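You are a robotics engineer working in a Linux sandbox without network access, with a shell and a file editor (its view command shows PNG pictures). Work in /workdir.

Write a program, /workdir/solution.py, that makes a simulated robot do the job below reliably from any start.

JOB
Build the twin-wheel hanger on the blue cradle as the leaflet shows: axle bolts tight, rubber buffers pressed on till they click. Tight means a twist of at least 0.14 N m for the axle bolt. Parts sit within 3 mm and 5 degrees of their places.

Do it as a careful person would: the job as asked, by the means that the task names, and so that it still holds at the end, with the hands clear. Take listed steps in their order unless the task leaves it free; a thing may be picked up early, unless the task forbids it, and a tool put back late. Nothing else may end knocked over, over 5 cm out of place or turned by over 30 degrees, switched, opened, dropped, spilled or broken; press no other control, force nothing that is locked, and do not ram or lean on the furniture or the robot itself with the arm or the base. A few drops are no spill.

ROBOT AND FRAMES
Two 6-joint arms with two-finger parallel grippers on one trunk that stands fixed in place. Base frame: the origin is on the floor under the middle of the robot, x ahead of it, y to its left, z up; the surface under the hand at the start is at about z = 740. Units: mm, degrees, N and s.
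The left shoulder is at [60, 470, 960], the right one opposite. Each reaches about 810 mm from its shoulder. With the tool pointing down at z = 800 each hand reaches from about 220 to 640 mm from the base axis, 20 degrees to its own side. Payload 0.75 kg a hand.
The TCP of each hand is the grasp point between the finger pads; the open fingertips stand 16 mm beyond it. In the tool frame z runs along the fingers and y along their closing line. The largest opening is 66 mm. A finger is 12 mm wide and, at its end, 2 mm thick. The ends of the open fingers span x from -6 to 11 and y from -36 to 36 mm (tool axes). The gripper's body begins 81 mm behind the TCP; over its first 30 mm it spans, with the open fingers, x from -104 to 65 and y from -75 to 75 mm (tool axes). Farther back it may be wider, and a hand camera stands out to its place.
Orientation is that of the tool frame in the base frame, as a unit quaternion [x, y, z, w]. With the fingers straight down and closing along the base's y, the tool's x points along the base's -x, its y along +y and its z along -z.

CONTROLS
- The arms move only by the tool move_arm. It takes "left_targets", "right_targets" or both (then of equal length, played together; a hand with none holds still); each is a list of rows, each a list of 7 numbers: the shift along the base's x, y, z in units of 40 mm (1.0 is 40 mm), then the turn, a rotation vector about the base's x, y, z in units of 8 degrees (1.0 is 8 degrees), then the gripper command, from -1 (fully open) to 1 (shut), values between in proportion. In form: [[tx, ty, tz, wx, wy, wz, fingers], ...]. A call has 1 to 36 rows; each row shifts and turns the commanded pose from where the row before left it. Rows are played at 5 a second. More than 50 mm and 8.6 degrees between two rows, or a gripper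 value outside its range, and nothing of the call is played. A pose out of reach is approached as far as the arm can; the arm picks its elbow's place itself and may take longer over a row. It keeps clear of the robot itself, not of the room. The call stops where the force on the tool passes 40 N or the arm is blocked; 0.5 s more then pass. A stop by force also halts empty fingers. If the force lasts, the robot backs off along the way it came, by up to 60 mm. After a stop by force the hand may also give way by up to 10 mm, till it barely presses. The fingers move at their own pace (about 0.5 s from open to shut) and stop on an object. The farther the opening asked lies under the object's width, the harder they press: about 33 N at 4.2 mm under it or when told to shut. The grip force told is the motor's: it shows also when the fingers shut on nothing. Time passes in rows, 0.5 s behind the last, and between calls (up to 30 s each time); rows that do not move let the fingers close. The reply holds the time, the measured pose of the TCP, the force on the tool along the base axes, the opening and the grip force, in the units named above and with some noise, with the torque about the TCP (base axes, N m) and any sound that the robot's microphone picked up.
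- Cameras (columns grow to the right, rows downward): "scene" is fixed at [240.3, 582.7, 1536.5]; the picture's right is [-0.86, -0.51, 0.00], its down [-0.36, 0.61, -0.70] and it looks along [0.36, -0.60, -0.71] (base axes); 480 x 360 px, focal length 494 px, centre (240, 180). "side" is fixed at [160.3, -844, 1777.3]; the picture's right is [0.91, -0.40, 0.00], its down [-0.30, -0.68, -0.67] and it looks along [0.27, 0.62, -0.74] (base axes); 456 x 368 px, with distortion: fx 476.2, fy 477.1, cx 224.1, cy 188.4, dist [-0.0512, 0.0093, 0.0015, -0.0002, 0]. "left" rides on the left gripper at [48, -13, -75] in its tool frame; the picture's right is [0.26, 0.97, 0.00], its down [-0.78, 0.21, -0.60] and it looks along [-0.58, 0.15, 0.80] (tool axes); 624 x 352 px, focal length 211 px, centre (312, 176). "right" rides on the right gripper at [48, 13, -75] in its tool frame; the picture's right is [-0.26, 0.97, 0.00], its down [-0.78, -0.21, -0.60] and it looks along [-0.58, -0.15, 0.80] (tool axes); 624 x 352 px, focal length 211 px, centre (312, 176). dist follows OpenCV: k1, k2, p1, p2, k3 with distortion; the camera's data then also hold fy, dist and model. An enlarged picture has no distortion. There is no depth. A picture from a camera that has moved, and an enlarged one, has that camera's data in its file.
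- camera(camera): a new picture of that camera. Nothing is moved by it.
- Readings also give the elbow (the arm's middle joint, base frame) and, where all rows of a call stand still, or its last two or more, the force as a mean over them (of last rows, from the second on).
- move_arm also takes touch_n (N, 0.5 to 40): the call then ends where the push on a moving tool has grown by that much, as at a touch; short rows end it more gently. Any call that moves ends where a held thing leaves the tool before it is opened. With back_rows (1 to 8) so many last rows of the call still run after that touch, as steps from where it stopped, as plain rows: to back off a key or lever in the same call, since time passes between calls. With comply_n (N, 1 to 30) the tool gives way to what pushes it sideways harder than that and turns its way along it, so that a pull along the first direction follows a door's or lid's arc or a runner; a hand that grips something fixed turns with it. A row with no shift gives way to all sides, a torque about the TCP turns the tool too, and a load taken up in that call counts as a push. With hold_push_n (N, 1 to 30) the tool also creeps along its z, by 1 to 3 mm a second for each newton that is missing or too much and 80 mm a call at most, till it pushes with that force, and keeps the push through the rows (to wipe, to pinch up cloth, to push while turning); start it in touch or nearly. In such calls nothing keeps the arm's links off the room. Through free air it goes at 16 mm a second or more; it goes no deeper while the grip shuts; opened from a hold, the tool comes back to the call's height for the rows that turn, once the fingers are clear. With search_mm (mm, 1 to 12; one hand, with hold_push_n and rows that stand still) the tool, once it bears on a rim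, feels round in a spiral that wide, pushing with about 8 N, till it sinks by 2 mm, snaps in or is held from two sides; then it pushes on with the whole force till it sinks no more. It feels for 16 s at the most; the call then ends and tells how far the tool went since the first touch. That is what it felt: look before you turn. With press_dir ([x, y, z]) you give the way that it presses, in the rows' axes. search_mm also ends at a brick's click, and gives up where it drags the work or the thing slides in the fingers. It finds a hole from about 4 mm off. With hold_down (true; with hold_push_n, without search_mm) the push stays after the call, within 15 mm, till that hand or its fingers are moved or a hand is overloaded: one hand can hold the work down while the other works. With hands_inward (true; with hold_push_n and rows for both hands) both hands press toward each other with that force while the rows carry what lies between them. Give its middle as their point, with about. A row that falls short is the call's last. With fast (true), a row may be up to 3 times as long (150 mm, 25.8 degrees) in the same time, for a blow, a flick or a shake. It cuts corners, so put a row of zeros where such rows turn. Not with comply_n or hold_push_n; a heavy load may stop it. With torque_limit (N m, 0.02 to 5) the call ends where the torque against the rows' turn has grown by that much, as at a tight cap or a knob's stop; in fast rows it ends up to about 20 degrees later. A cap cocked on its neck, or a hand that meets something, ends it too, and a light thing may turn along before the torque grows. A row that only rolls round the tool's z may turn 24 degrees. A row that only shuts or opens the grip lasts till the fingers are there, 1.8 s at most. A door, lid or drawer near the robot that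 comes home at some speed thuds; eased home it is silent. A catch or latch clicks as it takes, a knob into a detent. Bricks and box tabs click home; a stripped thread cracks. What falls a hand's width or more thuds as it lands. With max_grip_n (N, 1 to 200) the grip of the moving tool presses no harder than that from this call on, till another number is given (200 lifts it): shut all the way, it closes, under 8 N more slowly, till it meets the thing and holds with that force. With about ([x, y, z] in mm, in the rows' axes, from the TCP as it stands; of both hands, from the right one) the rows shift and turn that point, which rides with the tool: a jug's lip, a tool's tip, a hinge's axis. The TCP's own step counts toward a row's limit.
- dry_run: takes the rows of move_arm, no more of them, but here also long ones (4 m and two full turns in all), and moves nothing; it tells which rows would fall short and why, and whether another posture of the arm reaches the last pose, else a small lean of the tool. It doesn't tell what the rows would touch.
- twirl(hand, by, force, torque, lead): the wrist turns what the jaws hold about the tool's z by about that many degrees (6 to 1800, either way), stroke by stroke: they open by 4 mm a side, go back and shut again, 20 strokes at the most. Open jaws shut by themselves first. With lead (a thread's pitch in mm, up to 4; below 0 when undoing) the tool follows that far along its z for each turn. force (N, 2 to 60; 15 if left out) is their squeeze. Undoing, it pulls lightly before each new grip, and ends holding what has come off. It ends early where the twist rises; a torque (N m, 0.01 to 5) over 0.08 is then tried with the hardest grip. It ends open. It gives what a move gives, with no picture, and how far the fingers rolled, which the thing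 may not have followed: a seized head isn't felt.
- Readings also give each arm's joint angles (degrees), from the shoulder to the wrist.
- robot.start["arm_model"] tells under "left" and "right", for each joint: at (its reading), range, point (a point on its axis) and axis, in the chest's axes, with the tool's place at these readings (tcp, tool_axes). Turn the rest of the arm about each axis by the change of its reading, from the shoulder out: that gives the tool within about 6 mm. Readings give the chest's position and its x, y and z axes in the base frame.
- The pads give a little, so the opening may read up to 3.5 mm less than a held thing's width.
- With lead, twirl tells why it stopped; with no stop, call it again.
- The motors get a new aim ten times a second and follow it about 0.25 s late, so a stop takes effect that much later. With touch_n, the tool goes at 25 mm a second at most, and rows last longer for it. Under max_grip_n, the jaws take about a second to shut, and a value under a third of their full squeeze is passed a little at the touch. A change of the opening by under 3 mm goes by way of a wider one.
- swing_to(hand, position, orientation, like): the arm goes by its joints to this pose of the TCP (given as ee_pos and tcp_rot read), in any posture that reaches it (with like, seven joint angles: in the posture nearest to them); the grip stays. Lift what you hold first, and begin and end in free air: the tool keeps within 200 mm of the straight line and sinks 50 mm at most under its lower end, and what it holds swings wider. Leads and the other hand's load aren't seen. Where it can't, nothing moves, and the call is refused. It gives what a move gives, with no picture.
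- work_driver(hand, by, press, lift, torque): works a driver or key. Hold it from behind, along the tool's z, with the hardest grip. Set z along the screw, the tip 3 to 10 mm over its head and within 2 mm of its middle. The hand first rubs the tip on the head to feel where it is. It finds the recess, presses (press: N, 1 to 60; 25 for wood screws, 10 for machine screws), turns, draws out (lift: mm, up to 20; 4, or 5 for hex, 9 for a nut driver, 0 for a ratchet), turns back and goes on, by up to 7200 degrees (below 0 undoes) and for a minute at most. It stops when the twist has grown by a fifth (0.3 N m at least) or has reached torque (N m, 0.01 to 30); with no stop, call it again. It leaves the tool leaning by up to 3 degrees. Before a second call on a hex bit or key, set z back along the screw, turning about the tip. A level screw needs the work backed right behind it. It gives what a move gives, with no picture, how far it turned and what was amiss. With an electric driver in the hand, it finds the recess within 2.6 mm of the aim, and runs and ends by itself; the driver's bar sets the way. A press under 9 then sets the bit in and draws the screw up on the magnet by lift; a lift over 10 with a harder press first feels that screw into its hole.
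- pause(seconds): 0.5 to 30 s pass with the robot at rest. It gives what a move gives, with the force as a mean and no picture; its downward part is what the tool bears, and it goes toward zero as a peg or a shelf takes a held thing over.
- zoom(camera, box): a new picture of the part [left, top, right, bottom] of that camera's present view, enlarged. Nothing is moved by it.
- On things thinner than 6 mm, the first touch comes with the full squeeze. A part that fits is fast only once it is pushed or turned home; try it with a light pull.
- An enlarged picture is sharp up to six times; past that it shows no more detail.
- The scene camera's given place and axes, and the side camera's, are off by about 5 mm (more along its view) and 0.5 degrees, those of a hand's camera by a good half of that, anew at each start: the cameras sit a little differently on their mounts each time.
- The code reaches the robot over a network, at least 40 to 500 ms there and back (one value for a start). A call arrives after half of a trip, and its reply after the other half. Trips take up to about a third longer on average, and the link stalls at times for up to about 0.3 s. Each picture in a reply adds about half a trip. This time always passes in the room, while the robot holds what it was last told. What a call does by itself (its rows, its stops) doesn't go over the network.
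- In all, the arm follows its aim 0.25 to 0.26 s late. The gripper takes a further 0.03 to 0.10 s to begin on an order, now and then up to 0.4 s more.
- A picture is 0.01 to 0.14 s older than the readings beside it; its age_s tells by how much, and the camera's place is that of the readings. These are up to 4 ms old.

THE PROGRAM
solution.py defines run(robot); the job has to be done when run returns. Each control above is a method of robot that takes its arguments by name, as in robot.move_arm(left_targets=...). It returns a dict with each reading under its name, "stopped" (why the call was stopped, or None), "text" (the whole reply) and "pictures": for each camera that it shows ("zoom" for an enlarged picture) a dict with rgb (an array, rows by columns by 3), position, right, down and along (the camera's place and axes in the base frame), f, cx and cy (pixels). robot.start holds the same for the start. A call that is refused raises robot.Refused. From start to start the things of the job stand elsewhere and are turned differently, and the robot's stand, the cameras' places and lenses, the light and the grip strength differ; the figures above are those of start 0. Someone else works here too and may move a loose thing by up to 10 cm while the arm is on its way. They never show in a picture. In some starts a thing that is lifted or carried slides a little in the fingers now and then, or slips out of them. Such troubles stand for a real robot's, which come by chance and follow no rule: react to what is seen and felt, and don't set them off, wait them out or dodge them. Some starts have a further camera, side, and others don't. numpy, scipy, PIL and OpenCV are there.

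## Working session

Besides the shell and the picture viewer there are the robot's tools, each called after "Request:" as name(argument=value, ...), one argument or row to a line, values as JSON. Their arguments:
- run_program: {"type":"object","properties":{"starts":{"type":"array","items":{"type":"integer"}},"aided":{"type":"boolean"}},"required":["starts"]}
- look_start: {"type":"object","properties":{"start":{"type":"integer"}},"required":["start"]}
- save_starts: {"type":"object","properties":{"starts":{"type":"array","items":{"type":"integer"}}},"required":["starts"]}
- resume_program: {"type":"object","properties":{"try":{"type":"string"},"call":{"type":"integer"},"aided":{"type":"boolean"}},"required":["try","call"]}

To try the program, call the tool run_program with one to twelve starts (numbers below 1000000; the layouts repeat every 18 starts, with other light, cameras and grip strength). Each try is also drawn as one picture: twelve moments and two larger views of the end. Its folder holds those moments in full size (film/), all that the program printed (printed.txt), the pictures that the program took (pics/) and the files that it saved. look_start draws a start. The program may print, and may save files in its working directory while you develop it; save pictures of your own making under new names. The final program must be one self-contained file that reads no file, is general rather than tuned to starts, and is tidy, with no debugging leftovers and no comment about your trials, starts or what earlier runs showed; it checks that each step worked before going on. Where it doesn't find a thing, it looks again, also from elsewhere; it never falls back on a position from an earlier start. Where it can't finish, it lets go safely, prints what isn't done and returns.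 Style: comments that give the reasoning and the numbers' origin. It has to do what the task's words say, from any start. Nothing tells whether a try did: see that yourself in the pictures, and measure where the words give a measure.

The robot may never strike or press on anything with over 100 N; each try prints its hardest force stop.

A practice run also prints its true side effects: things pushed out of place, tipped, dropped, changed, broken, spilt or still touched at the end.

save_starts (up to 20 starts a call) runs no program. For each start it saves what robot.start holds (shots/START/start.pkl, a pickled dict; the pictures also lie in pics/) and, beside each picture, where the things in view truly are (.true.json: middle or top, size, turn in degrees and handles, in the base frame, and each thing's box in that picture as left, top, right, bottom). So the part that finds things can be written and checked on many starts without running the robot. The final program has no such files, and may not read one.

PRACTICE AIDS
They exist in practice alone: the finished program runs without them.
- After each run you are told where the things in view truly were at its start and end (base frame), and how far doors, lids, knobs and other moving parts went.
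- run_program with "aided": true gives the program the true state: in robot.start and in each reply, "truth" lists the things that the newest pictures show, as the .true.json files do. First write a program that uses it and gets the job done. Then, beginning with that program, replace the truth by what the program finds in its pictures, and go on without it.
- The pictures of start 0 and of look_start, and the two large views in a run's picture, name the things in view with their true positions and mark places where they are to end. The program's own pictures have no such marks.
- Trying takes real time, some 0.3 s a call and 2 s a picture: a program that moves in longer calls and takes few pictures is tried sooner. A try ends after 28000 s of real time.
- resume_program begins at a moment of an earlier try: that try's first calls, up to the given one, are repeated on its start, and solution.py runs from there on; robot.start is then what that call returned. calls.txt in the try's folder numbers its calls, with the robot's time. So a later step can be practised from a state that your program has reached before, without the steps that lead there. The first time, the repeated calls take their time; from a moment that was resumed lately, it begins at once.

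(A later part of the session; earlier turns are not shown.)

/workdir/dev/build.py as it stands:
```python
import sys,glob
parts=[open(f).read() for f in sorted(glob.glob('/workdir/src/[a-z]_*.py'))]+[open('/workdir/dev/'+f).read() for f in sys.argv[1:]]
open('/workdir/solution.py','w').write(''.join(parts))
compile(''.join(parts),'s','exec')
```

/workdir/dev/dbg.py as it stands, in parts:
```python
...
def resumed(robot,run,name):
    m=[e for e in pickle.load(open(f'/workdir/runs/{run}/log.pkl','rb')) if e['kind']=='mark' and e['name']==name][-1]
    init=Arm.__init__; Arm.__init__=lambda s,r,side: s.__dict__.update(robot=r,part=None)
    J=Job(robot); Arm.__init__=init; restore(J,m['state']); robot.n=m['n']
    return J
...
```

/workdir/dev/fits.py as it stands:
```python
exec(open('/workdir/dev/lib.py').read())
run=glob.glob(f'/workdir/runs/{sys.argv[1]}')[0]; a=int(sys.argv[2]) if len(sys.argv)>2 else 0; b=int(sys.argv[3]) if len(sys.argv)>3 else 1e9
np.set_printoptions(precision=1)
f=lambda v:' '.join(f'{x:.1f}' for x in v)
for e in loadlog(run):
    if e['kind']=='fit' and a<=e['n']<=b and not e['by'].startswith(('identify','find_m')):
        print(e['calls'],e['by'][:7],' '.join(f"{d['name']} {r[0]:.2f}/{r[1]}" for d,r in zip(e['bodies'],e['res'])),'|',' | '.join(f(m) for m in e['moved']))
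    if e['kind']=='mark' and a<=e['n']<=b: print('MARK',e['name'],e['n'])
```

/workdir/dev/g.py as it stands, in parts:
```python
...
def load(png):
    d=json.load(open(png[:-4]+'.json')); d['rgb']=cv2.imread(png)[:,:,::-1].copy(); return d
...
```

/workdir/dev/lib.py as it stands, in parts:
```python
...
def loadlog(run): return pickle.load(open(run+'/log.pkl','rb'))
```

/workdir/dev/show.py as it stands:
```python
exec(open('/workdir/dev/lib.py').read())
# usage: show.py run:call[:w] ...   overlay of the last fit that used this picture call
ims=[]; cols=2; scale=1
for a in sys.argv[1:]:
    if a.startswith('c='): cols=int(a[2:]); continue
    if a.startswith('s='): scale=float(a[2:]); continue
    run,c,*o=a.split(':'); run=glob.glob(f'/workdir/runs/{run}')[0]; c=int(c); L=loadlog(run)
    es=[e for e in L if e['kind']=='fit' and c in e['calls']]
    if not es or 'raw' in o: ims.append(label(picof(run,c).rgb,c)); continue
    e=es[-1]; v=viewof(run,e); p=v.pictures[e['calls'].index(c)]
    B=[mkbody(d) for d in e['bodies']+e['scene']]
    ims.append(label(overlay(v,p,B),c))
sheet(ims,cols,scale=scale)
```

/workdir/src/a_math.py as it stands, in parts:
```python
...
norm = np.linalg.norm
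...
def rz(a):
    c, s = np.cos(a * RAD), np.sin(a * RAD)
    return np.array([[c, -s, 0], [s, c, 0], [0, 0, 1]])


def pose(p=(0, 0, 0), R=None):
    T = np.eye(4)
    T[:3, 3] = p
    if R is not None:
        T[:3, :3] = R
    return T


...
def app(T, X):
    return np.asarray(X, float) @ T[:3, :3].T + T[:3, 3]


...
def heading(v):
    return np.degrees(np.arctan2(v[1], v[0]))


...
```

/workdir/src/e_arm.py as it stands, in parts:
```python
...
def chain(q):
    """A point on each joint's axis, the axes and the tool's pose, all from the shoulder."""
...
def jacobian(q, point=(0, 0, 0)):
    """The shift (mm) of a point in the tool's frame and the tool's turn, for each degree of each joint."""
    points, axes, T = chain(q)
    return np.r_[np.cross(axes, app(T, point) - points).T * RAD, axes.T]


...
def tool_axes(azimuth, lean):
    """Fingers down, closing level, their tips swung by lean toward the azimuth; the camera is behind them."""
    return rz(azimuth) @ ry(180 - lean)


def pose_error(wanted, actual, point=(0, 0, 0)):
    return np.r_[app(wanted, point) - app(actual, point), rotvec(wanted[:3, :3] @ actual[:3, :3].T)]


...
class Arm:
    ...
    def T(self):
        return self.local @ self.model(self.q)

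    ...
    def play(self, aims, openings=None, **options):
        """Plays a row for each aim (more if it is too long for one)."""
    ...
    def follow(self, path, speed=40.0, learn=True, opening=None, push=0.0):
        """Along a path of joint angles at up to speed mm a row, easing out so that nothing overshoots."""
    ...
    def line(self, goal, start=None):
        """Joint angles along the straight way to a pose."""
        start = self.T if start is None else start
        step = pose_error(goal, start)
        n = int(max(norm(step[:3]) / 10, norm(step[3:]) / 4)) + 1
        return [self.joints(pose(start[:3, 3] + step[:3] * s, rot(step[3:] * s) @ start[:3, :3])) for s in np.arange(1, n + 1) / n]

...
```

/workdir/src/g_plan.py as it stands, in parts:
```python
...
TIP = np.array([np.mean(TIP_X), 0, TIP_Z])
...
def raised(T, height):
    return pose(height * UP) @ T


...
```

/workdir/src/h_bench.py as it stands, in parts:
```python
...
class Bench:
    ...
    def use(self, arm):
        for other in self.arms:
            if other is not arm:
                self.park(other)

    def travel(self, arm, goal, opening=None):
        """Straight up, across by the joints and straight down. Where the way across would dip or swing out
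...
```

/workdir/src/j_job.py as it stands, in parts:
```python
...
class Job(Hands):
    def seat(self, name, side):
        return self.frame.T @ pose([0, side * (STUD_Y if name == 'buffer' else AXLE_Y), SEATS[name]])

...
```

```bash
cd /workdir; cat > dev/moves.py <<'E'
exec(open('/workdir/dev/lib.py').read())
run=glob.glob(f'/workdir/runs/{sys.argv[1]}')[0]; a=int(sys.argv[2]); b=int(sys.argv[3]); f=lambda v,k=1:' '.join(f'{x:.{k}f}' for x in v)
for e in loadlog(run):
    if not a<=e['n']<=b: continue
    if e['kind']=='move': m=e
    if e['kind']=='play':
        snd=[l for l in m['text'].split('\n') if 'sound' in l or 'heard' in l]
        print(e['n'],e['side'][0],e['by'][:16],'tip',f(app(e['T'],TIP)),'part',f(e['part'][:3,3]) if e['part'] is not None else '-','lag',f((e['aim']-e['q'])[[0,1,2,3,4,5]],2) if e['aim'] is not None else None,'F',f(m['F'],0),'Mz',m['M'][2],'w',e['w'],m['stopped'] or '',*snd)
E
python3 dev/fits.py 015_start0; python3 dev/moves.py 015_start0 150 170; python3 dev/show.py 015_start0:152 015_start0:153
```

```text
[152, 153] sight cradle 0.99/96 frame 0.85/47 | -1.0 1.0 -1.5 -0.2 0.4 0.3 | 0.1 0.1 0.0 -0.0 0.0 0.0
[152, 153] locate bush 0.88/152 | 1.1 0.4 0.5 0.0 0.0 0.0 | 0.4 -0.0 -1.1 0.1 0.2 0.0
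151 r follow<travel tip 585.1 -167.6 818.9 part - lag -0.18 -0.35 -1.69 -0.03 0.47 0.54 F -5 -2 0 Mz 0.02 w 65.9 
154 r follow<pick tip 589.5 -167.0 791.3 part - lag 0.17 -0.74 -0.06 0.52 -0.02 -0.29 F 1 0 1 Mz -0.02 w 35.7 
155 r nudge<settle tip 587.6 -167.8 788.8 part - lag 0.21 -0.78 -0.32 -0.05 0.20 0.62 F 1 1 0 Mz -0.01 w 35.7 
156 r nudge<settle tip 587.1 -168.9 789.5 part - lag -0.17 -0.77 -0.39 0.31 -0.22 -0.15 F -1 -1 0 Mz -0.04 w 35.7 
157 r nudge<settle tip 588.9 -168.4 788.4 part - lag -0.14 -0.76 -0.81 0.21 0.31 -0.24 F 1 1 -0 Mz 0.0 w 35.7 
158 r nudge<settle tip 586.9 -166.3 790.2 part - lag -0.27 -0.74 -0.82 0.11 0.17 0.07 F -0 -0 -1 Mz 0.0 w 35.7 
159 r nudge<settle tip 587.7 -168.0 789.6 part - lag -0.28 -0.76 -0.83 -0.03 -0.10 -0.16 F -2 -1 -0 Mz 0.05 w 35.7 
160 r nudge<settle tip 589.4 -167.3 790.0 part - lag -0.33 -0.75 -0.87 0.25 0.27 -0.38 F 1 0 1 Mz 0.02 w 35.7 
161 r nudge<lower tip 589.8 -167.8 790.0 part - lag -0.26 -0.60 -0.77 -0.08 0.41 0.00 F 0 0 1 Mz -0.01 w 35.7 
162 r nudge<lower tip 589.3 -167.9 789.5 part - lag -0.23 -0.42 -0.74 0.24 0.42 0.16 F 1 -0 1 Mz 0.05 w 35.7 
163 r set_fingers<pick tip 587.1 -167.2 788.4 part - lag -0.23 -0.52 -0.82 -0.16 0.03 0.16 F 0 0 1 Mz -0.01 w 4.4 
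164 r set_fingers<pick tip 586.6 -167.5 788.4 part - lag -0.26 -0.56 -0.62 0.15 -0.32 0.26 F -4 -1 2 Mz -0.02 w 35.5 
```

View /workdir/dev/m.png

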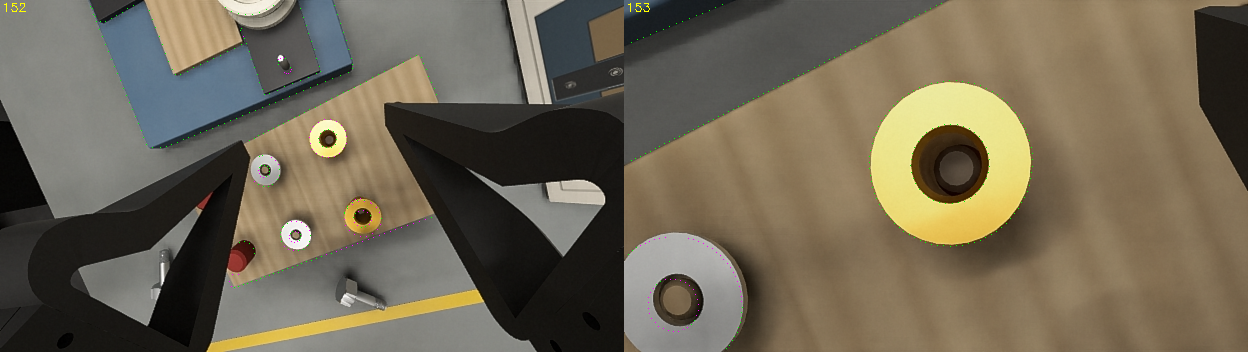

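```bash
cd /workdir; cat > dev/an23.py <<'E'
exec(open('/workdir/dev/lib.py').read())
rows=[]
for run in glob.glob('/workdir/runs/01[345]_start*'):
    last={}
    for e in loadlog(run):
        if e['kind']!='play' or e['aim'] is None: continue
        p=last.get(e['side']); last[e['side']]=e
        if p is None or e['by'].startswith('follow') : continue
        d=pose_error(chain(e['aim'])[2],chain(p['aim'])[2]); dl=(e['aim']-e['q'])-(p['aim']-p['q'])
        rows.append((e['by'].startswith('set_f'),norm(d[:3]),norm(d[3:]),*dl,abs(e['w']-p['w']),*(e['aim']-e['q'])))
R=np.array(rows); N=R[R[:,0]==0]; F=R[R[:,0]==1]
print('fingers',len(F),F[:,6:9].std(0),F[:,3:6].std(0))
for a,b in ((0,1),(1,1.6),(1.6,2.3),(2.3,3.5),(3.5,6),(6,30)):
    m=(N[:,1]>=a)&(N[:,1]<b); print(a,b,m.sum(),'rot',N[m,2].mean().round(2),'dlag',N[m,6:9].std(0))
print('lag std',N[:,13:16].std(0))
E
python3 dev/an23.py; python3 dev/moves.py 014_start0 205 230 | cut -c1-150; cat dev/jit.py dev/an13.py | head -30
```

```text
fingers 18 [0.26 0.22 0.23] [0.03 0.18 0.22]
0 1 12 rot 0.16 dlag [0.24 0.44 0.16]
1 1.6 61 rot 0.26 dlag [0.18 0.35 0.18]
1.6 2.3 40 rot 0.44 dlag [0.28 0.39 0.26]
2.3 3.5 48 rot 0.49 dlag [0.29 0.3  0.29]
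3.5 6 18 rot 0.57 dlag [0.26 0.4  0.33]
6 30 8 rot 1.01 dlag [0.32 0.45 0.24]
lag std [0.32 0.4  0.39]
206 l nudge<bring tip 577.4 45.9 814.5 part 575.5 46.8 790.4 lag 0.27 -0.08 -1.98 0.41 -0.06 -0.28 F -4 4 0 Mz 0.0 w 19.7 
207 l nudge<bring tip 578.1 45.4 812.3 part 576.2 46.2 788.2 lag 0.26 -0.09 -1.83 -0.01 -0.07 -0.06 F -4 2 1 Mz -0.03 w 19.7 
208 l nudge<settle tip 577.7 45.2 810.6 part 575.7 46.1 786.5 lag 0.22 -0.09 -1.78 0.08 0.12 -0.10 F -3 3 0 Mz -0.01 w 19.7 
209 l nudge<settle tip 577.6 44.7 809.5 part 575.6 45.5 785.4 lag 0.22 -0.32 -1.48 0.20 0.11 0.01 F 2 -1 0 Mz 0.01 w 19.7 
210 l nudge<settle tip 577.4 46.2 806.3 part 575.3 47.1 782.2 lag 0.22 -0.30 -2.33 0.17 0.95 0.17 F 0 -0 1 Mz 0.01 w 19.7 
211 l nudge<settle tip 575.9 46.6 808.1 part 573.7 47.6 784.0 lag 0.21 -0.18 -2.86 -0.08 0.94 0.34 F -2 2 -1 Mz 0.03 w 19.7 
212 l nudge<settle tip 578.1 44.8 814.1 part 576.1 45.6 790.0 lag 0.26 -0.15 -2.24 -0.17 0.24 0.66 F -4 4 -0 Mz -0.01 w 19.7 
213 l nudge<settle tip 579.3 43.4 814.8 part 577.5 44.3 790.7 lag 0.23 0.06 -1.98 -0.07 0.55 0.56 F 0 0 0 Mz 0.03 w 19.7 
214 l nudge<lower tip 577.0 44.7 811.6 part 574.8 45.7 787.5 lag 0.19 -0.21 -1.71 0.30 0.58 0.06 F -1 0 0 Mz 0.03 w 19.7 
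215 l nudge<lower tip 577.7 46.1 811.5 part 575.6 47.3 787.4 lag 0.20 -0.11 -1.63 0.29 0.11 -0.62 F -3 4 0 Mz -0.06 w 19.7 
216 l nudge<lower tip 578.4 45.1 809.7 part 576.3 46.1 785.6 lag 0.20 -0.28 -1.41 -0.14 0.16 -0.11 F -0 -0 -1 Mz -0.07 w 19.7 
217 l nudge<lower tip 576.4 45.4 807.2 part 573.9 46.4 783.2 lag 0.19 -0.58 -0.83 0.25 -0.45 -0.12 F -4 2 0 Mz 0.0 w 19.7 
218 l nudge<lower tip 578.9 44.7 807.2 part 576.7 45.7 783.1 lag 0.22 -0.59 -0.63 0.24 -0.51 0.12 F -3 2 2 Mz -0.01 w 19.7 
219 l nudge<lower tip 577.2 45.0 805.8 part 574.8 46.0 781.7 lag 0.17 -0.61 -0.54 0.31 -0.52 0.03 F -3 3 1 Mz 0.02 w 19.7 
220 l nudge<lower tip 578.0 45.6 803.9 part 575.7 46.7 779.8 lag 0.15 -0.69 -0.45 0.46 -0.74 0.11 F -3 4 0 Mz 0.04 w 19.7 
221 l nudge<lower tip 578.3 45.1 802.0 part 576.0 46.2 777.9 lag 0.20 -0.78 -0.41 -0.07 -0.61 0.31 F -2 1 2 Mz -0.02 w 19.7 
222 l nudge<lower tip 578.5 44.8 798.6 part 576.3 45.8 774.5 lag 0.16 -0.60 -1.26 -0.19 0.54 0.39 F 2 -1 1 Mz -0.02 w 19.7 
223 l nudge<lower tip 578.5 44.8 798.5 part 576.3 45.8 774.4 lag 0.16 -0.46 -1.27 -0.17 0.43 0.39 F -1 1 0 Mz -0.04 w 19.7 
224 l nudge<lower tip 578.3 45.3 797.9 part 575.9 46.5 773.8 lag 0.20 -0.80 -0.31 -0.22 -0.67 0.44 F -4 3 0 Mz 0.02 w 19.7 
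225 l nudge<lower tip 578.3 45.1 797.6 part 576.0 46.3 773.5 lag 0.20 -0.77 -0.15 -0.20 -0.85 0.46 F -2 2 1 Mz 0.05 w 19.7 
226 l nudge<lower tip 578.7 44.5 797.3 part 576.4 45.6 773.2 lag 0.16 -0.56 -0.38 0.01 -0.55 0.18 F -1 1 3 Mz 0.09 w 19.7 
227 l nudge<lower tip 578.6 44.3 796.2 part 576.3 45.4 772.1 lag 0.17 -0.52 -0.40 0.04 -0.56 0.02 F -0 1 1 Mz 0.03 w 19.7 
228 l nudge<lower tip 579.0 44.1 796.1 part 576.7 45.1 772.0 lag 0.14 -0.37 -0.46 0.10 -0.47 -0.12 F -2 1 2 Mz 0.06 w 19.7 
229 l set_fingers<let_ tip 578.6 44.6 791.4 part 576.3 45.7 767.3 lag 0.12 -0.80 -0.45 0.10 -0.30 -0.08 F -0 1 1 Mz 0.03 w 31.7 
230 l follow<rise tip 577.3 46.2 823.2 part - lag 0.26 -2.04 -1.73 0.08 0.05 0.24 F -0 0 -1 Mz 0.02 w 31.7 
from lib import *
L=pickle.load(open('../runs/011_start9/log.pkl','rb'))
prev=None
for k,a,q in L:
    if prev is not None:
        da=a-prev[1]; dq=q-prev[2]
        e=pose_error(chain(q)[2],chain(prev[2])[2]); c=pose_error(chain(a)[2],chain(prev[1])[2])
        print(k.ljust(5),np.round(a-q,2),' cmd',np.round(c[:3],2),'got',np.round(e[:3],2),np.round(e[3:],2))
    prev=(k,a,q)
from lib import *
E=np.array([m for s in range(9) for m in pickle.load(open(f'../runs/010_start{s}/log.pkl','rb'))['moves']])
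for k in range(E.shape[1]): print(k,'xy',np.sort(norm(E[:,k,:2],axis=1))[[2,9,15,17]],'z',E[:,k,2].mean().round(2),E[:,k,2].std().round(2),'rot',norm(E[:,k,3:],axis=1).mean().round(2))
ims=[]
for s in (3,):
    L=pickle.load(open(f'../runs/010_start{s}/log.pkl','rb'))
    ims+=[v[4][0]['rgb'] for v in L['views']]
sheet(ims,3,scale=.9)
```

```bash
cd /workdir/dev; python3 jit.py | cut -c1-135 | awk 'NR<=75'; sed -n '/def dev/,$p' ../runs/011_start9/solution.py | head -40
```

```text
m1    [ 0.2  -1.95 -0.01  0.44 -0.49 -0.05]  cmd [0.39 0.55 0.02] got [ 0.2  0.2 -0. ] [ 0.1  -0.04  0.02]
m1    [ 0.22 -1.98  0.06  0.5  -0.57 -0.02]  cmd [0.39 0.55 0.02] got [0.1 0.2 0.1] [ 0.  0. -0.]
m1    [ 0.2  -2.   -0.48  0.29  0.12 -0.11]  cmd [0.39 0.55 0.02] got [ 1.1  1.  -2.8] [ 0.14 -0.32 -0.08]
m1    [ 0.24 -1.94 -0.7   0.35  0.26 -0.07]  cmd [0.39 0.55 0.02] got [-0.2  0.3 -0.6] [ 0.  0. -0.]
m1    [ 0.3  -2.   -0.56  0.25  0.21 -0.06]  cmd [0.39 0.55 0.02] got [ 0.3 -0.   0.2] [ 0.09 -0.15 -0.07]
m1    [ 0.24 -1.97 -0.94  0.4   0.41 -0.15]  cmd [0.39 0.55 0.02] got [ 0.1  1.2 -1.8] [ 0.04  0.1  -0.01]
m1    [ 0.19 -2.14 -0.55  0.41  0.03 -0.19]  cmd [0.39 0.55 0.02] got [0.7 1.  0.1] [0.14 0.06 0.02]
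m1    [ 0.21 -2.08 -0.44  0.26 -0.36 -0.05]  cmd [0.38 0.55 0.02] got [-0.1  1.2  0.8] [0.26 0.05 0.08]
m1    [ 0.25 -2.15 -0.23  0.31 -0.54 -0.01]  cmd [0.38 0.55 0.02] got [ 0.1 -0.   0.4] [0. 0. 0.]
m1    [ 0.28 -2.12 -0.25 -0.24 -0.63  0.05]  cmd [0.38 0.55 0.02] got [1.  1.8 0.1] [ 0.5  -0.34 -0.02]
m1    [ 0.32 -2.14 -0.17 -0.15 -0.47  0.08]  cmd [0.38 0.55 0.02] got [ 0.5 -0.5  0.6] [-0.19 -0.17 -0.01]
m1    [ 0.28 -2.21  0.    0.06 -0.57  0.  ]  cmd [0.38 0.55 0.02] got [0.4 0.2 0.2] [-0.1   0.04 -0.02]
m1    [ 0.31 -2.26  0.14  0.12 -0.69  0.04]  cmd [0.38 0.55 0.02] got [0.1 0.1 0.2] [ 0.  0. -0.]
m1    [ 0.31 -2.3   0.24  0.2  -0.78  0.03]  cmd [0.38 0.55 0.02] got [0.3 0.4 0.1] [-0. -0.  0.]
m1    [ 0.31 -2.38  0.39  0.24 -0.75 -0.  ]  cmd [0.38 0.55 0.02] got [0.7 0.1 0.2] [-0.05 -0.13 -0.03]
m1    [ 0.32 -2.44  0.36 -0.14 -0.57  0.15]  cmd [0.38 0.55 0.02] got [ 1.3  1.1 -0.6] [ 0.23 -0.33  0.09]
m1    [ 0.36 -2.44  0.08 -0.31 -0.4   0.15]  cmd [0.37 0.55 0.02] got [ 0.1  0.9 -1.6] [ 0.23 -0.09 -0.05]
m1    [ 0.41 -2.34 -0.1  -0.34 -0.23  0.35]  cmd [0.37 0.55 0.02] got [-0.   0.1  0.2] [-0.07 -0.1   0.11]
m1    [ 0.45 -2.39  0.03 -0.28 -0.35  0.39]  cmd [0.37 0.55 0.02] got [0.1 0.1 0.2] [-0.  0.  0.]
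m1    [ 0.4  -2.45 -0.16 -0.12 -0.36  0.36]  cmd [0.37 0.55 0.02] got [-0.2  1.1 -2. ] [0.09 0.23 0.03]
m1    [ 0.28 -2.44 -0.22 -0.02 -0.33  0.35]  cmd [0.37 0.55 0.02] got [ 0.9  1.4 -0.2] [-0.02  0.01  0.1 ]
m1    [ 0.31 -2.48 -0.07  0.04 -0.46  0.38]  cmd [0.37 0.56 0.02] got [0.1 0.1 0.3] [-0. -0.  0.]
m1    [ 0.35 -2.37 -0.54  0.13  0.23  0.27]  cmd [0.37 0.56 0.02] got [ 0.4 -0.4 -0.8] [-0.21 -0.3  -0.15]
m1    [ 0.39 -2.28 -0.72  0.11  0.41  0.46]  cmd [0.37 0.56 0.02] got [0.1 0.2 0.1] [-0.07 -0.1   0.11]
m1    [ 0.33 -2.32 -0.6   0.09  0.26  0.42]  cmd [0.37 0.56 0.02] got [0.8 1.2 0.2] [ 0.1  -0.04  0.03]
m1    [ 0.34 -2.27 -0.63 -0.09  0.28  0.36]  cmd [0.36 0.56 0.02] got [0.6 0.9 0.4] [ 0.19 -0.22 -0.09]
m1    [ 0.37 -2.33 -0.48  0.    0.14  0.26]  cmd [0.36 0.56 0.02] got [0.1 0.1 0.2] [ 0.03 -0.01 -0.1 ]
m1    [ 0.26 -2.34 -0.42  0.03  0.03  0.06]  cmd [0.36 0.56 0.02] got [0.9 1.5 0.1] [ 0.13 -0.05 -0.08]
m1    [ 0.27 -2.4  -0.29 -0.05 -0.1   0.23]  cmd [0.36 0.56 0.03] got [0.5 0.7 0.1] [ 0.08 -0.04  0.13]
m1    [ 0.28 -2.43 -0.18  0.02 -0.21  0.23]  cmd [0.36 0.56 0.03] got [0.2 0.3 0.2] [-0. -0.  0.]
zero  [ 0.26 -2.41 -0.18  0.03 -0.22  0.21]  cmd [0. 0. 0.] got [0.1 0.2 0.2] [-0.  0.  0.]
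zero  [ 0.26 -2.33 -0.39 -0.01  0.02  0.23]  cmd [0. 0. 0.] got [ 0.1  0.  -0.2] [-0.04 -0.1   0.01]
zero  [ 0.25 -2.31 -0.41 -0.01  0.01  0.22]  cmd [0. 0. 0.] got [0.  0.1 0.2] [0. 0. 0.]
pre   [-0.41 -1.11 -1.23 -0.14  0.03 -0.4 ]  cmd [ -9.34 -13.84  -0.61] got [-5.5 -6.5  7.6] [-0.88  1.13  0.25]
m0.3  [-0.46 -1.21 -0.97  0.02 -0.19 -0.51]  cmd [-0.12 -0.16 -0.01] got [ 0.  -0.2  0.2] [-0.06  0.14 -0.03]
m0.3  [-0.43 -1.12 -0.66 -0.08 -0.35 -0.5 ]  cmd [-0.12 -0.16 -0.01] got [ 0.4 -0.6  2.9] [-0.09 -0.23 -0.03]
m0.3  [-0.47 -1.07 -0.49 -0.02 -0.42 -0.45]  cmd [-0.12 -0.16 -0.01] got [ 0.4 -0.2  1.7] [-0.17 -0.06  0.09]
m0.3  [-0.47 -1.09 -0.27  0.04 -0.46 -0.48]  cmd [-0.12 -0.16 -0.01] got [ 0.2 -0.7  1.1] [-0.14 -0.06 -0.02]
m0.3  [-0.47 -1.12 -0.2   0.02 -0.5  -0.47]  cmd [-0.12 -0.16 -0.01] got [-0.  -0.2  0.1] [ 0.  0. -0.]
m0.3  [-0.39 -1.14 -0.2  -0.08 -0.36 -0.37]  cmd [-0.12 -0.16 -0.01] got [-0.2 -0.9 -0. ] [-0.04 -0.1   0.01]
m0.3  [-0.39 -1.12 -0.25 -0.11 -0.32 -0.37]  cmd [-0.12 -0.16 -0.01] got [-0.1 -0.1 -0.1] [-0. -0. -0.]
m0.3  [-0.39 -1.13 -0.26 -0.13 -0.3  -0.37]  cmd [-0.12 -0.16 -0.01] got [ 0.  -0.1 -0.1] [0. 0. 0.]
m0.3  [-0.4  -1.15 -0.18 -0.11 -0.46 -0.39]  cmd [-0.12 -0.16 -0.01] got [-0.3  0.   0.1] [ 0.04  0.1  -0.01]
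m0.3  [-0.4  -1.15 -0.16 -0.12 -0.45 -0.4 ]  cmd [-0.12 -0.16 -0.01] got [ 0.  -0.1 -0. ] [-0. -0. -0.]
m0.3  [-0.4  -1.18 -0.09 -0.15 -0.49 -0.4 ]  cmd [-0.12 -0.16 -0.01] got [-0.  -0.2  0.1] [ 0.  0. -0.]
m0.3  [-0.43 -1.17 -0.07 -0.15 -0.51 -0.43]  cmd [-0.12 -0.16 -0.01] got [0.1 0.1 0.2] [-0.  0.  0.]
m0.3  [-0.43 -1.18 -0.06 -0.17 -0.5  -0.44]  cmd [-0.12 -0.16 -0.01] got [-0.  -0.1  0. ] [ 0. -0. -0.]
m0.3  [-0.43 -1.21 -0.   -0.2  -0.52 -0.43]  cmd [-0.12 -0.16 -0.01] got [ 0.  -0.2 -0. ] [ 0.  0. -0.]
m0.3  [-0.34 -1.23  0.04 -0.27 -0.53 -0.33]  cmd [-0.12 -0.16 -0.01] got [-0.6 -0.9  0. ] [0. 0. 0.]
m0.3  [-0.34 -1.24  0.05 -0.28 -0.53 -0.33]  cmd [-0.12 -0.16 -0.01] got [ 0.  -0.1 -0. ] [-0. -0. -0.]
m0.3  [-0.37 -1.07 -0.28  0.03 -0.5  -0.45]  cmd [-0.12 -0.16 -0.01] got [-1.2 -0.1 -0.3] [-0.13  0.29 -0.07]
m0.3  [-0.36 -1.09 -0.22 -0.04 -0.55 -0.28]  cmd [-0.12 -0.16 -0.01] got [ 0.  -0.1  0.1] [-0.02  0.03  0.14]
m0.3  [-0.36 -1.13 -0.16 -0.06 -0.57 -0.28]  cmd [-0.12 -0.16 -0.01] got [-0.  -0.2 -0. ] [ 0.  0. -0.]
m0.3  [-0.37 -1.13 -0.13 -0.08 -0.58 -0.29]  cmd [-0.12 -0.16 -0.01] got [ 0.  -0.1  0.1] [-0. -0. -0.]
m0.3  [-0.39 -1.29  0.09 -0.09 -0.63 -0.31]  cmd [-0.12 -0.16 -0.01] got [ 0.4 -0.2 -0.4] [0. 0. 0.]
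m0.3  [-0.39 -1.27  0.07 -0.11 -0.62 -0.31]  cmd [-0.12 -0.16 -0.01] got [-0.1 -0.1  0.1] [-0. -0. -0.]
m0.3  [-0.39 -1.26  0.12 -0.16 -0.67 -0.19]  cmd [-0.12 -0.16 -0.01] got [ 0.  -0.1  0.4] [-0.03  0.01  0.1 ]
m0.3  [-0.39 -1.29  0.18 -0.18 -0.69 -0.19]  cmd [-0.12 -0.16 -0.01] got [ 0.  -0.2 -0. ] [-0. -0.  0.]
m0.3  [-0.38 -1.21  0.08 -0.09 -0.62 -0.22]  cmd [-0.12 -0.16 -0.01] got [-0.4 -0.4  0.3] [-0.1   0.04 -0.03]
m0.3  [-0.37 -1.21  0.08 -0.11 -0.61 -0.21]  cmd [-0.12 -0.16 -0.01] got [-0.1 -0.2 -0. ] [-0. -0. -0.]
m0.3  [-0.37 -1.19  0.04 -0.13 -0.58 -0.2 ]  cmd [-0.12 -0.16 -0.01] got [-0.1 -0.1  0. ] [ 0. -0.  0.]
m0.3  [-0.37 -1.23  0.1  -0.16 -0.6  -0.2 ]  cmd [-0.12 -0.16 -0.01] got [ 0.  -0.2 -0. ] [-0. -0.  0.]
m0.3  [-0.36 -1.23  0.07 -0.18 -0.56 -0.19]  cmd [-0.12 -0.16 -0.01] got [-0.1 -0.2 -0.2] [ 0.  0. -0.]
m0.3  [-0.3  -1.19 -0.01 -0.23 -0.51 -0.13]  cmd [-0.12 -0.16 -0.01] got [-0.5 -0.5 -0. ] [0. 0. 0.]
zero  [-0.29 -1.24  0.1  -0.24 -0.57 -0.11]  cmd [0. 0. 0.] got [ 0.  -0.2  0.1] [-0. -0.  0.]
zero  [-0.26 -1.11 -0.16 -0.3  -0.34 -0.07]  cmd [0. 0. 0.] got [-0.1 -0.1  0.1] [-0.04 -0.1   0.01]
zero  [-0.25 -1.13 -0.11 -0.3  -0.36 -0.06]  cmd [0. 0. 0.] got [ 0.  -0.1  0. ] [-0. -0. -0.]
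pre   [ 0.31 -2.41  1.    0.06 -1.05  0.39]  cmd [ 9.57 13.75  0.59] got [ 5.2  7.5 -7.7] [ 1.05 -0.69 -0.23]
m3    [ 0.39 -2.65  0.14 -0.06 -0.27  0.38]  cmd [1.1  1.67 0.07] got [ 0.1  1.7 -7.2] [ 0.4  -0.03 -0.14]
m3    [ 0.28 -2.55  0.03  0.18 -0.23  0.27]  cmd [1.09 1.67 0.07] got [1.3 2.2 0.5] [-0.04 -0.1   0.01]
m3    [ 0.38 -2.6   0.15  0.16 -0.45  0.17]  cmd [1.09 1.67 0.08] got [ 0.2  1.  -0. ] [ 0.25 -0.12 -0.2 ]
m3    [ 0.4  -2.82  0.62  0.12 -0.85  0.26]  cmd [1.08 1.68 0.08] got [1.2 1.5 0.1] [ 0.21 -0.08  0.05]
m3    [ 0.26 -2.87  0.83  0.05 -0.71  0.06]  cmd [1.07 1.68 0.08] got [3.1 2.4 1.1] [ 0.06 -0.53 -0.07]
m3    [ 0.4  -3.12  1.36 -0.14 -1.19  0.21]  cmd [1.06 1.68 0.08] got [0.6 0.8 0.1] [ 0.34 -0.13 -0.03]
m3    [ 0.35 -2.86  0.6  -0.06 -0.32  0.2 ]  cmd [1.05 1.69 0.08] got [ 1.4  1.7 -0.7] [-0.17 -0.44 -0.02]
```

```bash
cd /workdir; cat > dev/x.py <<'E'
def nudge2(self, goal, point, flips, ridge, rs):
    scale = np.array([0.2, 0.2, 0.4, rs, rs, rs])
    A, error = jacobian(self.q, point) / scale[:, None], pose_error(goal, self.T, point) / scale
    best = None
    for rests in product((False, True), repeat=4):
        free = ~np.r_[rests[:3], False, False, rests[3]]
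        step = np.zeros(6)
        step[free] = np.linalg.solve(A[:, free].T @ A[:, free] + np.diag(ridge[free]), A[:, free].T @ error)
        cost = ((A @ step - error) ** 2).sum() + (ridge*step ** 2).sum() + ((step * self.way < 0) * flips).sum()
        if best is None or cost < best[0]:
            best = cost, step
    way = np.where(abs(best[1]) > [0, 0, 0, 0.05, 0.03, 0], np.sign(best[1]), self.way)
    aim, self.way = self.aim + best[1] + (way - self.way) * self.lag[6:], way
    self.play([aim])
def dev(robot):
    J=resumed(robot,'014_start0','wheel-1'); arm=J.arms[0]; J.use(arm)
    p=J.seat('bush',1)[:3,3]+[0,0,70]; az=heading(p-arm.shoulder)
    for lean in (30,45):
      R=tool_axes(az+180,-lean); point=np.array([0,0,16])+R.T@[0,0,-20]
      G=pose(p-R@point,R)
      for name,step,flips,ridge,rs in (('old',1.0,[1.5,40,6,0,0,0],[1]*6,1),('flip',1.0,[60,150,100,0,0,8],[1]*6,1.5),('soft',1.0,[60,150,100,0,0,8],[100,30,30,60,80,5],1.5),('soft',0.5,[60,150,100,0,0,8],[100,30,30,60,80,5],1.5)):
        J.travel(arm,raised(G,45)); arm.follow(arm.line(raised(G,20)),8); E=[]
        for k in range(26):
            e=pose_error(G,arm.T,point); E.append(e)
            nudge2(arm,raised(G,-e[2]-step),point,np.array(flips),np.array(ridge,float),rs)
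        E=np.array(E); X=E[4:,:2]@rz(az)[:2,:2]; dz=np.diff(E[4:,2])
        print(lean,name,step,'q3 %.0f first %.1f rms %.2f %.2f max %.1f dz %.2f sd %.2f max %.1f rot %.1f'%(arm.q[2],norm(E[0,:2]),*np.sqrt((X**2).mean(0)),norm(X,axis=1).max(),dz.mean(),dz.std(),dz.max(),norm(E[:,3:],axis=1).max()))
E
python3 dev/build.py dbg.py x.py
```

```text
(no output)
```

Request:
resume_program(
  try="014_start0",
  call=149,
)

```text
start 0: the program ran to its end; ended at 442 s after 226 calls; force stops 0; side effects: none; picture: runs/016_start0/film.png
truly, at the start (base frame, mm): hanger frame middle [592.0, 225.0, 767.0], turned -76.0 degrees; nylon wheel middle [421.0, 29.0, 749.0], turned 155.0 degrees; brass bush middle [598.0, -167.0, 773.0], turned -84.0 degrees; axle washer middle [548.0, -172.0, 770.0], turned -84.0 degrees; nylon wheel middle [410.0, -346.0, 749.0], turned 171.0 degrees; brass bush middle [603.0, -219.0, 773.0], turned -84.0 degrees; axle washer middle [553.0, -224.0, 770.0], turned -84.0 degrees; axle bolt middle [581.0, -300.0, 747.0], turned -135.0 degrees; rubber buffer middle [498.0, -177.0, 769.0], turned -84.0 degrees; axle bolt middle [407.0, -231.0, 747.0], turned -14.0 degrees; rubber buffer middle [503.0, -229.0, 769.0], turned -84.0 degrees; coil spring middle [395.0, -430.0, 751.0], turned -95.0 degrees; nylon guide middle [485.0, -395.0, 753.0], turned -84.0 degrees; nylon guide middle [475.0, -455.0, 753.0], turned -98.0 degrees; axle board middle [575.0, -195.0, 756.0], turned -84.0 degrees; latch plate middle [595.0, -435.0, 749.0], turned -87.0 degrees
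truly, at the end (base frame, mm): hanger frame middle [537.0, -1.0, 770.0], turned -90.0 degrees; nylon wheel middle [587.0, 49.0, 769.0], turned 105.0 degrees; brass bush middle [598.0, -167.0, 773.0], turned -84.0 degrees; axle washer middle [548.0, -172.0, 770.0], turned -84.0 degrees; nylon wheel middle [586.0, -52.0, 769.0], turned 15.0 degrees; brass bush middle [603.0, -219.0, 773.0], turned -84.0 degrees; axle washer middle [553.0, -224.0, 770.0], turned -84.0 degrees; axle bolt middle [581.0, -300.0, 747.0], turned -135.0 degrees; rubber buffer middle [498.0, -177.0, 769.0], turned -84.0 degrees; axle bolt middle [407.0, -231.0, 747.0], turned -14.0 degrees; rubber buffer middle [503.0, -229.0, 769.0], turned -84.0 degrees; frame rest middle [580.0, 235.0, 746.0], turned -173.0 degrees; coil spring middle [395.0, -430.0, 751.0], turned -95.0 degrees; leaflet middle [834.0, -53.0, 873.0], turned -92.0 degrees; axle board middle [575.0, -195.0, 756.0], turned -84.0 degrees; nylon guide middle [475.0, -455.0, 753.0], turned -98.0 degrees
30 old 1.0 q3 51 first 1.8 rms 1.04 0.70 max 2.2 dz 0.92 sd 1.34 max 4.2 rot 1.5
30 flip 1.0 q3 52 first 4.9 rms 0.62 0.86 max 1.7 dz 0.89 sd 1.27 max 4.2 rot 5.5
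30 soft 1.0 q3 51 first 5.1 rms 0.91 0.54 max 2.8 dz 1.00 sd 1.00 max 4.1 rot 6.1
30 soft 0.5 q3 51 first 15.8 rms 1.09 0.85 max 2.8 dz 0.66 sd 1.08 max 3.1 rot 6.6
45 old 1.0 q3 74 first 20.6 rms 0.72 1.00 max 2.1 dz 0.99 sd 1.64 max 5.8 rot 7.5
45 flip 1.0 q3 73 first 21.6 rms 0.84 0.75 max 2.6 dz 1.16 sd 1.39 max 3.7 rot 7.8
45 soft 1.0 q3 73 first 22.0 rms 0.89 0.88 max 1.9 dz 0.96 sd 0.88 max 3.1 rot 7.9
45 soft 0.5 q3 73 first 21.6 rms 0.69 0.59 max 2.0 dz 0.44 sd 0.89 max 2.7 rot 7.7
calls 375 sim 442 real 303
```

```bash
cd /workdir; python3 dev/moves.py 016_start0 150 400 | awk '/follow/||NR%9==0' | cut -c1-130 | head -30; python3 - <<'E'
import pickle
L=pickle.load(open('/workdir/runs/016_start0/log.pkl','rb'))
for e in L:
    if e['kind']=='move' and e['n'] in (179,180,207): print(e['n'],[l for l in e['text'].split('\n') if not l.startswith(('right','chest'))])
E
```

```text
151 r follow<travel tip 317.1 -469.8 985.9 part - lag -0.06 -0.79 -0.25 -0.02 -0.04 0.41 F 3 -0 0 Mz 0.02 w 65.9 
152 l follow<travel tip 575.1 43.5 893.5 part - lag -0.05 -0.27 -1.55 0.19 -0.05 -0.54 F -4 3 0 Mz -0.01 w 65.9 
153 l follow<dev tip 575.8 42.8 871.3 part - lag -0.18 -0.41 -0.30 1.42 -0.42 -2.43 F -0 0 1 Mz -0.01 w 65.9 
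159 l nudge2<dev tip 577.4 45.3 860.6 part - lag -1.25 -0.51 -0.74 3.75 -0.76 -4.93 F -5 3 -0 Mz 0.02 w 65.9 
168 l nudge2<dev tip 577.3 43.3 856.6 part - lag -1.78 0.04 -1.39 5.58 1.06 -7.79 F -1 -0 0 Mz 0.03 w 65.9 
177 l nudge2<dev tip 577.9 44.6 847.1 part - lag -2.21 -0.03 -1.53 7.63 1.59 -10.34 F -0 0 -1 Mz 0.04 w 65.9 
180 l follow<travel tip 587.9 49.1 905.3 part - lag -2.71 -2.54 0.66 7.18 -0.68 -9.65 F 3 -2 -0 Mz -0.03 w 65.9 
181 l follow<dev tip 580.1 48.5 867.6 part - lag -2.67 -0.39 -1.09 7.59 0.64 -10.62 F 3 -0 1 Mz -0.02 w 65.9 
186 l nudge2<dev tip 578.1 44.0 866.2 part - lag -2.69 -0.05 -1.17 7.58 0.75 -10.55 F 0 0 1 Mz -0.03 w 65.9 
195 l nudge2<dev tip 577.0 45.0 858.4 part - lag -2.54 0.49 -2.11 7.63 1.51 -10.60 F -0 0 1 Mz -0.02 w 65.9 
204 l nudge2<dev tip 577.2 43.7 851.3 part - lag -2.60 0.59 -2.05 8.51 1.61 -11.46 F -3 2 1 Mz -0.01 w 65.9 
208 l follow<travel tip 577.6 40.7 902.4 part - lag -2.42 -2.49 0.04 6.96 -0.59 -9.57 F 1 -0 -2 Mz -0.01 w 65.9 
209 l follow<dev tip 574.5 40.3 873.6 part - lag -2.72 -0.06 -0.80 7.73 0.53 -10.55 F 1 -1 1 Mz -0.03 w 65.9 
213 l nudge2<dev tip 577.4 44.8 869.2 part - lag -2.19 -0.11 -0.71 7.07 0.15 -10.09 F -1 0 1 Mz -0.03 w 65.9 
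222 l nudge2<dev tip 577.8 45.8 860.5 part - lag -2.19 0.30 -1.67 7.32 0.95 -10.21 F -1 2 0 Mz 0.02 w 65.9 
231 l nudge2<dev tip 577.5 43.3 848.9 part - lag -2.22 0.08 -1.88 7.81 0.69 -10.57 F -4 3 0 Mz 0.01 w 65.9 
236 l follow<travel tip 573.1 35.2 903.1 part - lag -2.73 -2.05 -0.09 7.22 -0.21 -9.85 F 1 -0 -1 Mz -0.01 w 65.9 
237 l follow<dev tip 565.9 33.6 869.7 part - lag -2.55 0.18 -1.01 7.56 0.50 -10.28 F -0 1 1 Mz 0.02 w 65.9 
240 l nudge2<dev tip 577.1 43.4 864.2 part - lag -2.21 -0.15 -1.16 7.39 0.55 -10.33 F -1 1 1 Mz -0.03 w 65.9 
249 l nudge2<dev tip 578.9 44.3 859.4 part - lag -2.12 -0.24 -1.07 7.40 0.86 -10.24 F -0 -0 1 Mz -0.02 w 65.9 
258 l nudge2<dev tip 578.3 45.6 854.1 part - lag -2.24 -0.11 -1.30 7.81 1.10 -10.69 F 1 -1 -0 Mz -0.06 w 65.9 
264 l follow<travel tip 565.7 31.4 896.3 part - lag -2.87 -1.90 -0.05 15.70 -0.82 -19.52 F 3 -2 -1 Mz -0.03 w 65.9 
265 l follow<dev tip 564.8 27.8 873.5 part - lag -2.84 -0.33 -0.11 18.32 -0.71 -22.06 F 1 -2 1 Mz -0.01 w 65.9 
267 l nudge2<dev tip 577.3 43.7 872.1 part - lag -2.87 -0.20 -0.18 17.83 -0.64 -21.78 F 0 -0 0 Mz 0.0 w 65.9 
276 l nudge2<dev tip 576.8 43.9 861.1 part - lag -2.89 -0.02 -1.12 21.48 0.17 -25.11 F -0 -0 1 Mz -0.04 w 65.9 
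285 l nudge2<dev tip 575.5 45.2 850.3 part - lag -3.01 -0.18 -1.27 22.33 0.68 -26.43 F -3 2 0 Mz 0.0 w 65.9 
292 l follow<travel tip 565.7 27.4 899.8 part - lag -2.80 -2.24 -0.15 14.58 -1.23 -18.51 F -1 0 -2 Mz -0.01 w 65.9 
293 l follow<dev tip 563.4 27.4 874.1 part - lag -2.77 -0.15 -0.62 18.71 -0.26 -22.80 F 2 -0 1 Mz -0.02 w 65.9 
294 l nudge2<dev tip 577.8 47.9 871.4 part - lag -2.57 -0.17 -0.75 17.56 -0.15 -21.79 F -0 1 1 Mz -0.02 w 65.9 
303 l nudge2<dev tip 578.8 44.5 861.6 part - lag -2.58 -0.31 -0.85 19.55 0.00 -23.09 F 0 -0 1 Mz -0.02 w 65.9 
179 ['time: 226.6', 'left_ee_pos: [579.2, 52.3, 860.4]', 'left_tcp_rot: [0.9, -0.347, 0.249, 0.09]', 'left_wrist_force: [1.7, -1.7, 0.7]', 'left_moment: [-0.04, 0.03, -0.02]', 'left_gripper_width: 65.9', 'left_finger_force: 0.1', 'left_joint angles: [38.4, 51.6, 0.0, 51.4, 1.8, 46.3, 175.3]', 'left_elbow: [273.0, 301.0, 1099.8]', "left joints allow a turn about the tool's z of: [350.0, 0.0]"]
180 ['time: 228.6', 'left_ee_pos: [590.0, 58.1, 919.5]', 'left_tcp_rot: [0.871, -0.405, 0.258, 0.103]', 'left_wrist_force: [2.9, -2.1, -0.5]', 'left_moment: [-0.01, 0.0, -0.03]', 'left_gripper_width: 65.9', 'left_finger_force: 0.1', 'left_joint angles: [36.2, 49.4, 0.0, 44.7, 6.9, 54.1, 163.9]', 'left_elbow: [274.9, 313.2, 1110.1]', "left joints allow a turn about the tool's z of: [340.0, -10.0]"]
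207 ['time: 256.6', 'left_ee_pos: [578.1, 52.8, 860.4]', 'left_tcp_rot: [0.899, -0.348, 0.25, 0.088]', 'left_wrist_force: [-2.7, 1.8, 0.5]', 'left_moment: [0.05, 0.02, -0.04]', 'left_gripper_width: 65.9', 'left_finger_force: 0.0', 'left_joint angles: [38.5, 51.2, 0.0, 52.1, 1.5, 45.9, 175.4]', 'left_elbow: [272.1, 300.9, 1101.1]', "left joints allow a turn about the tool's z of: [350.0, 0.0]"]
```

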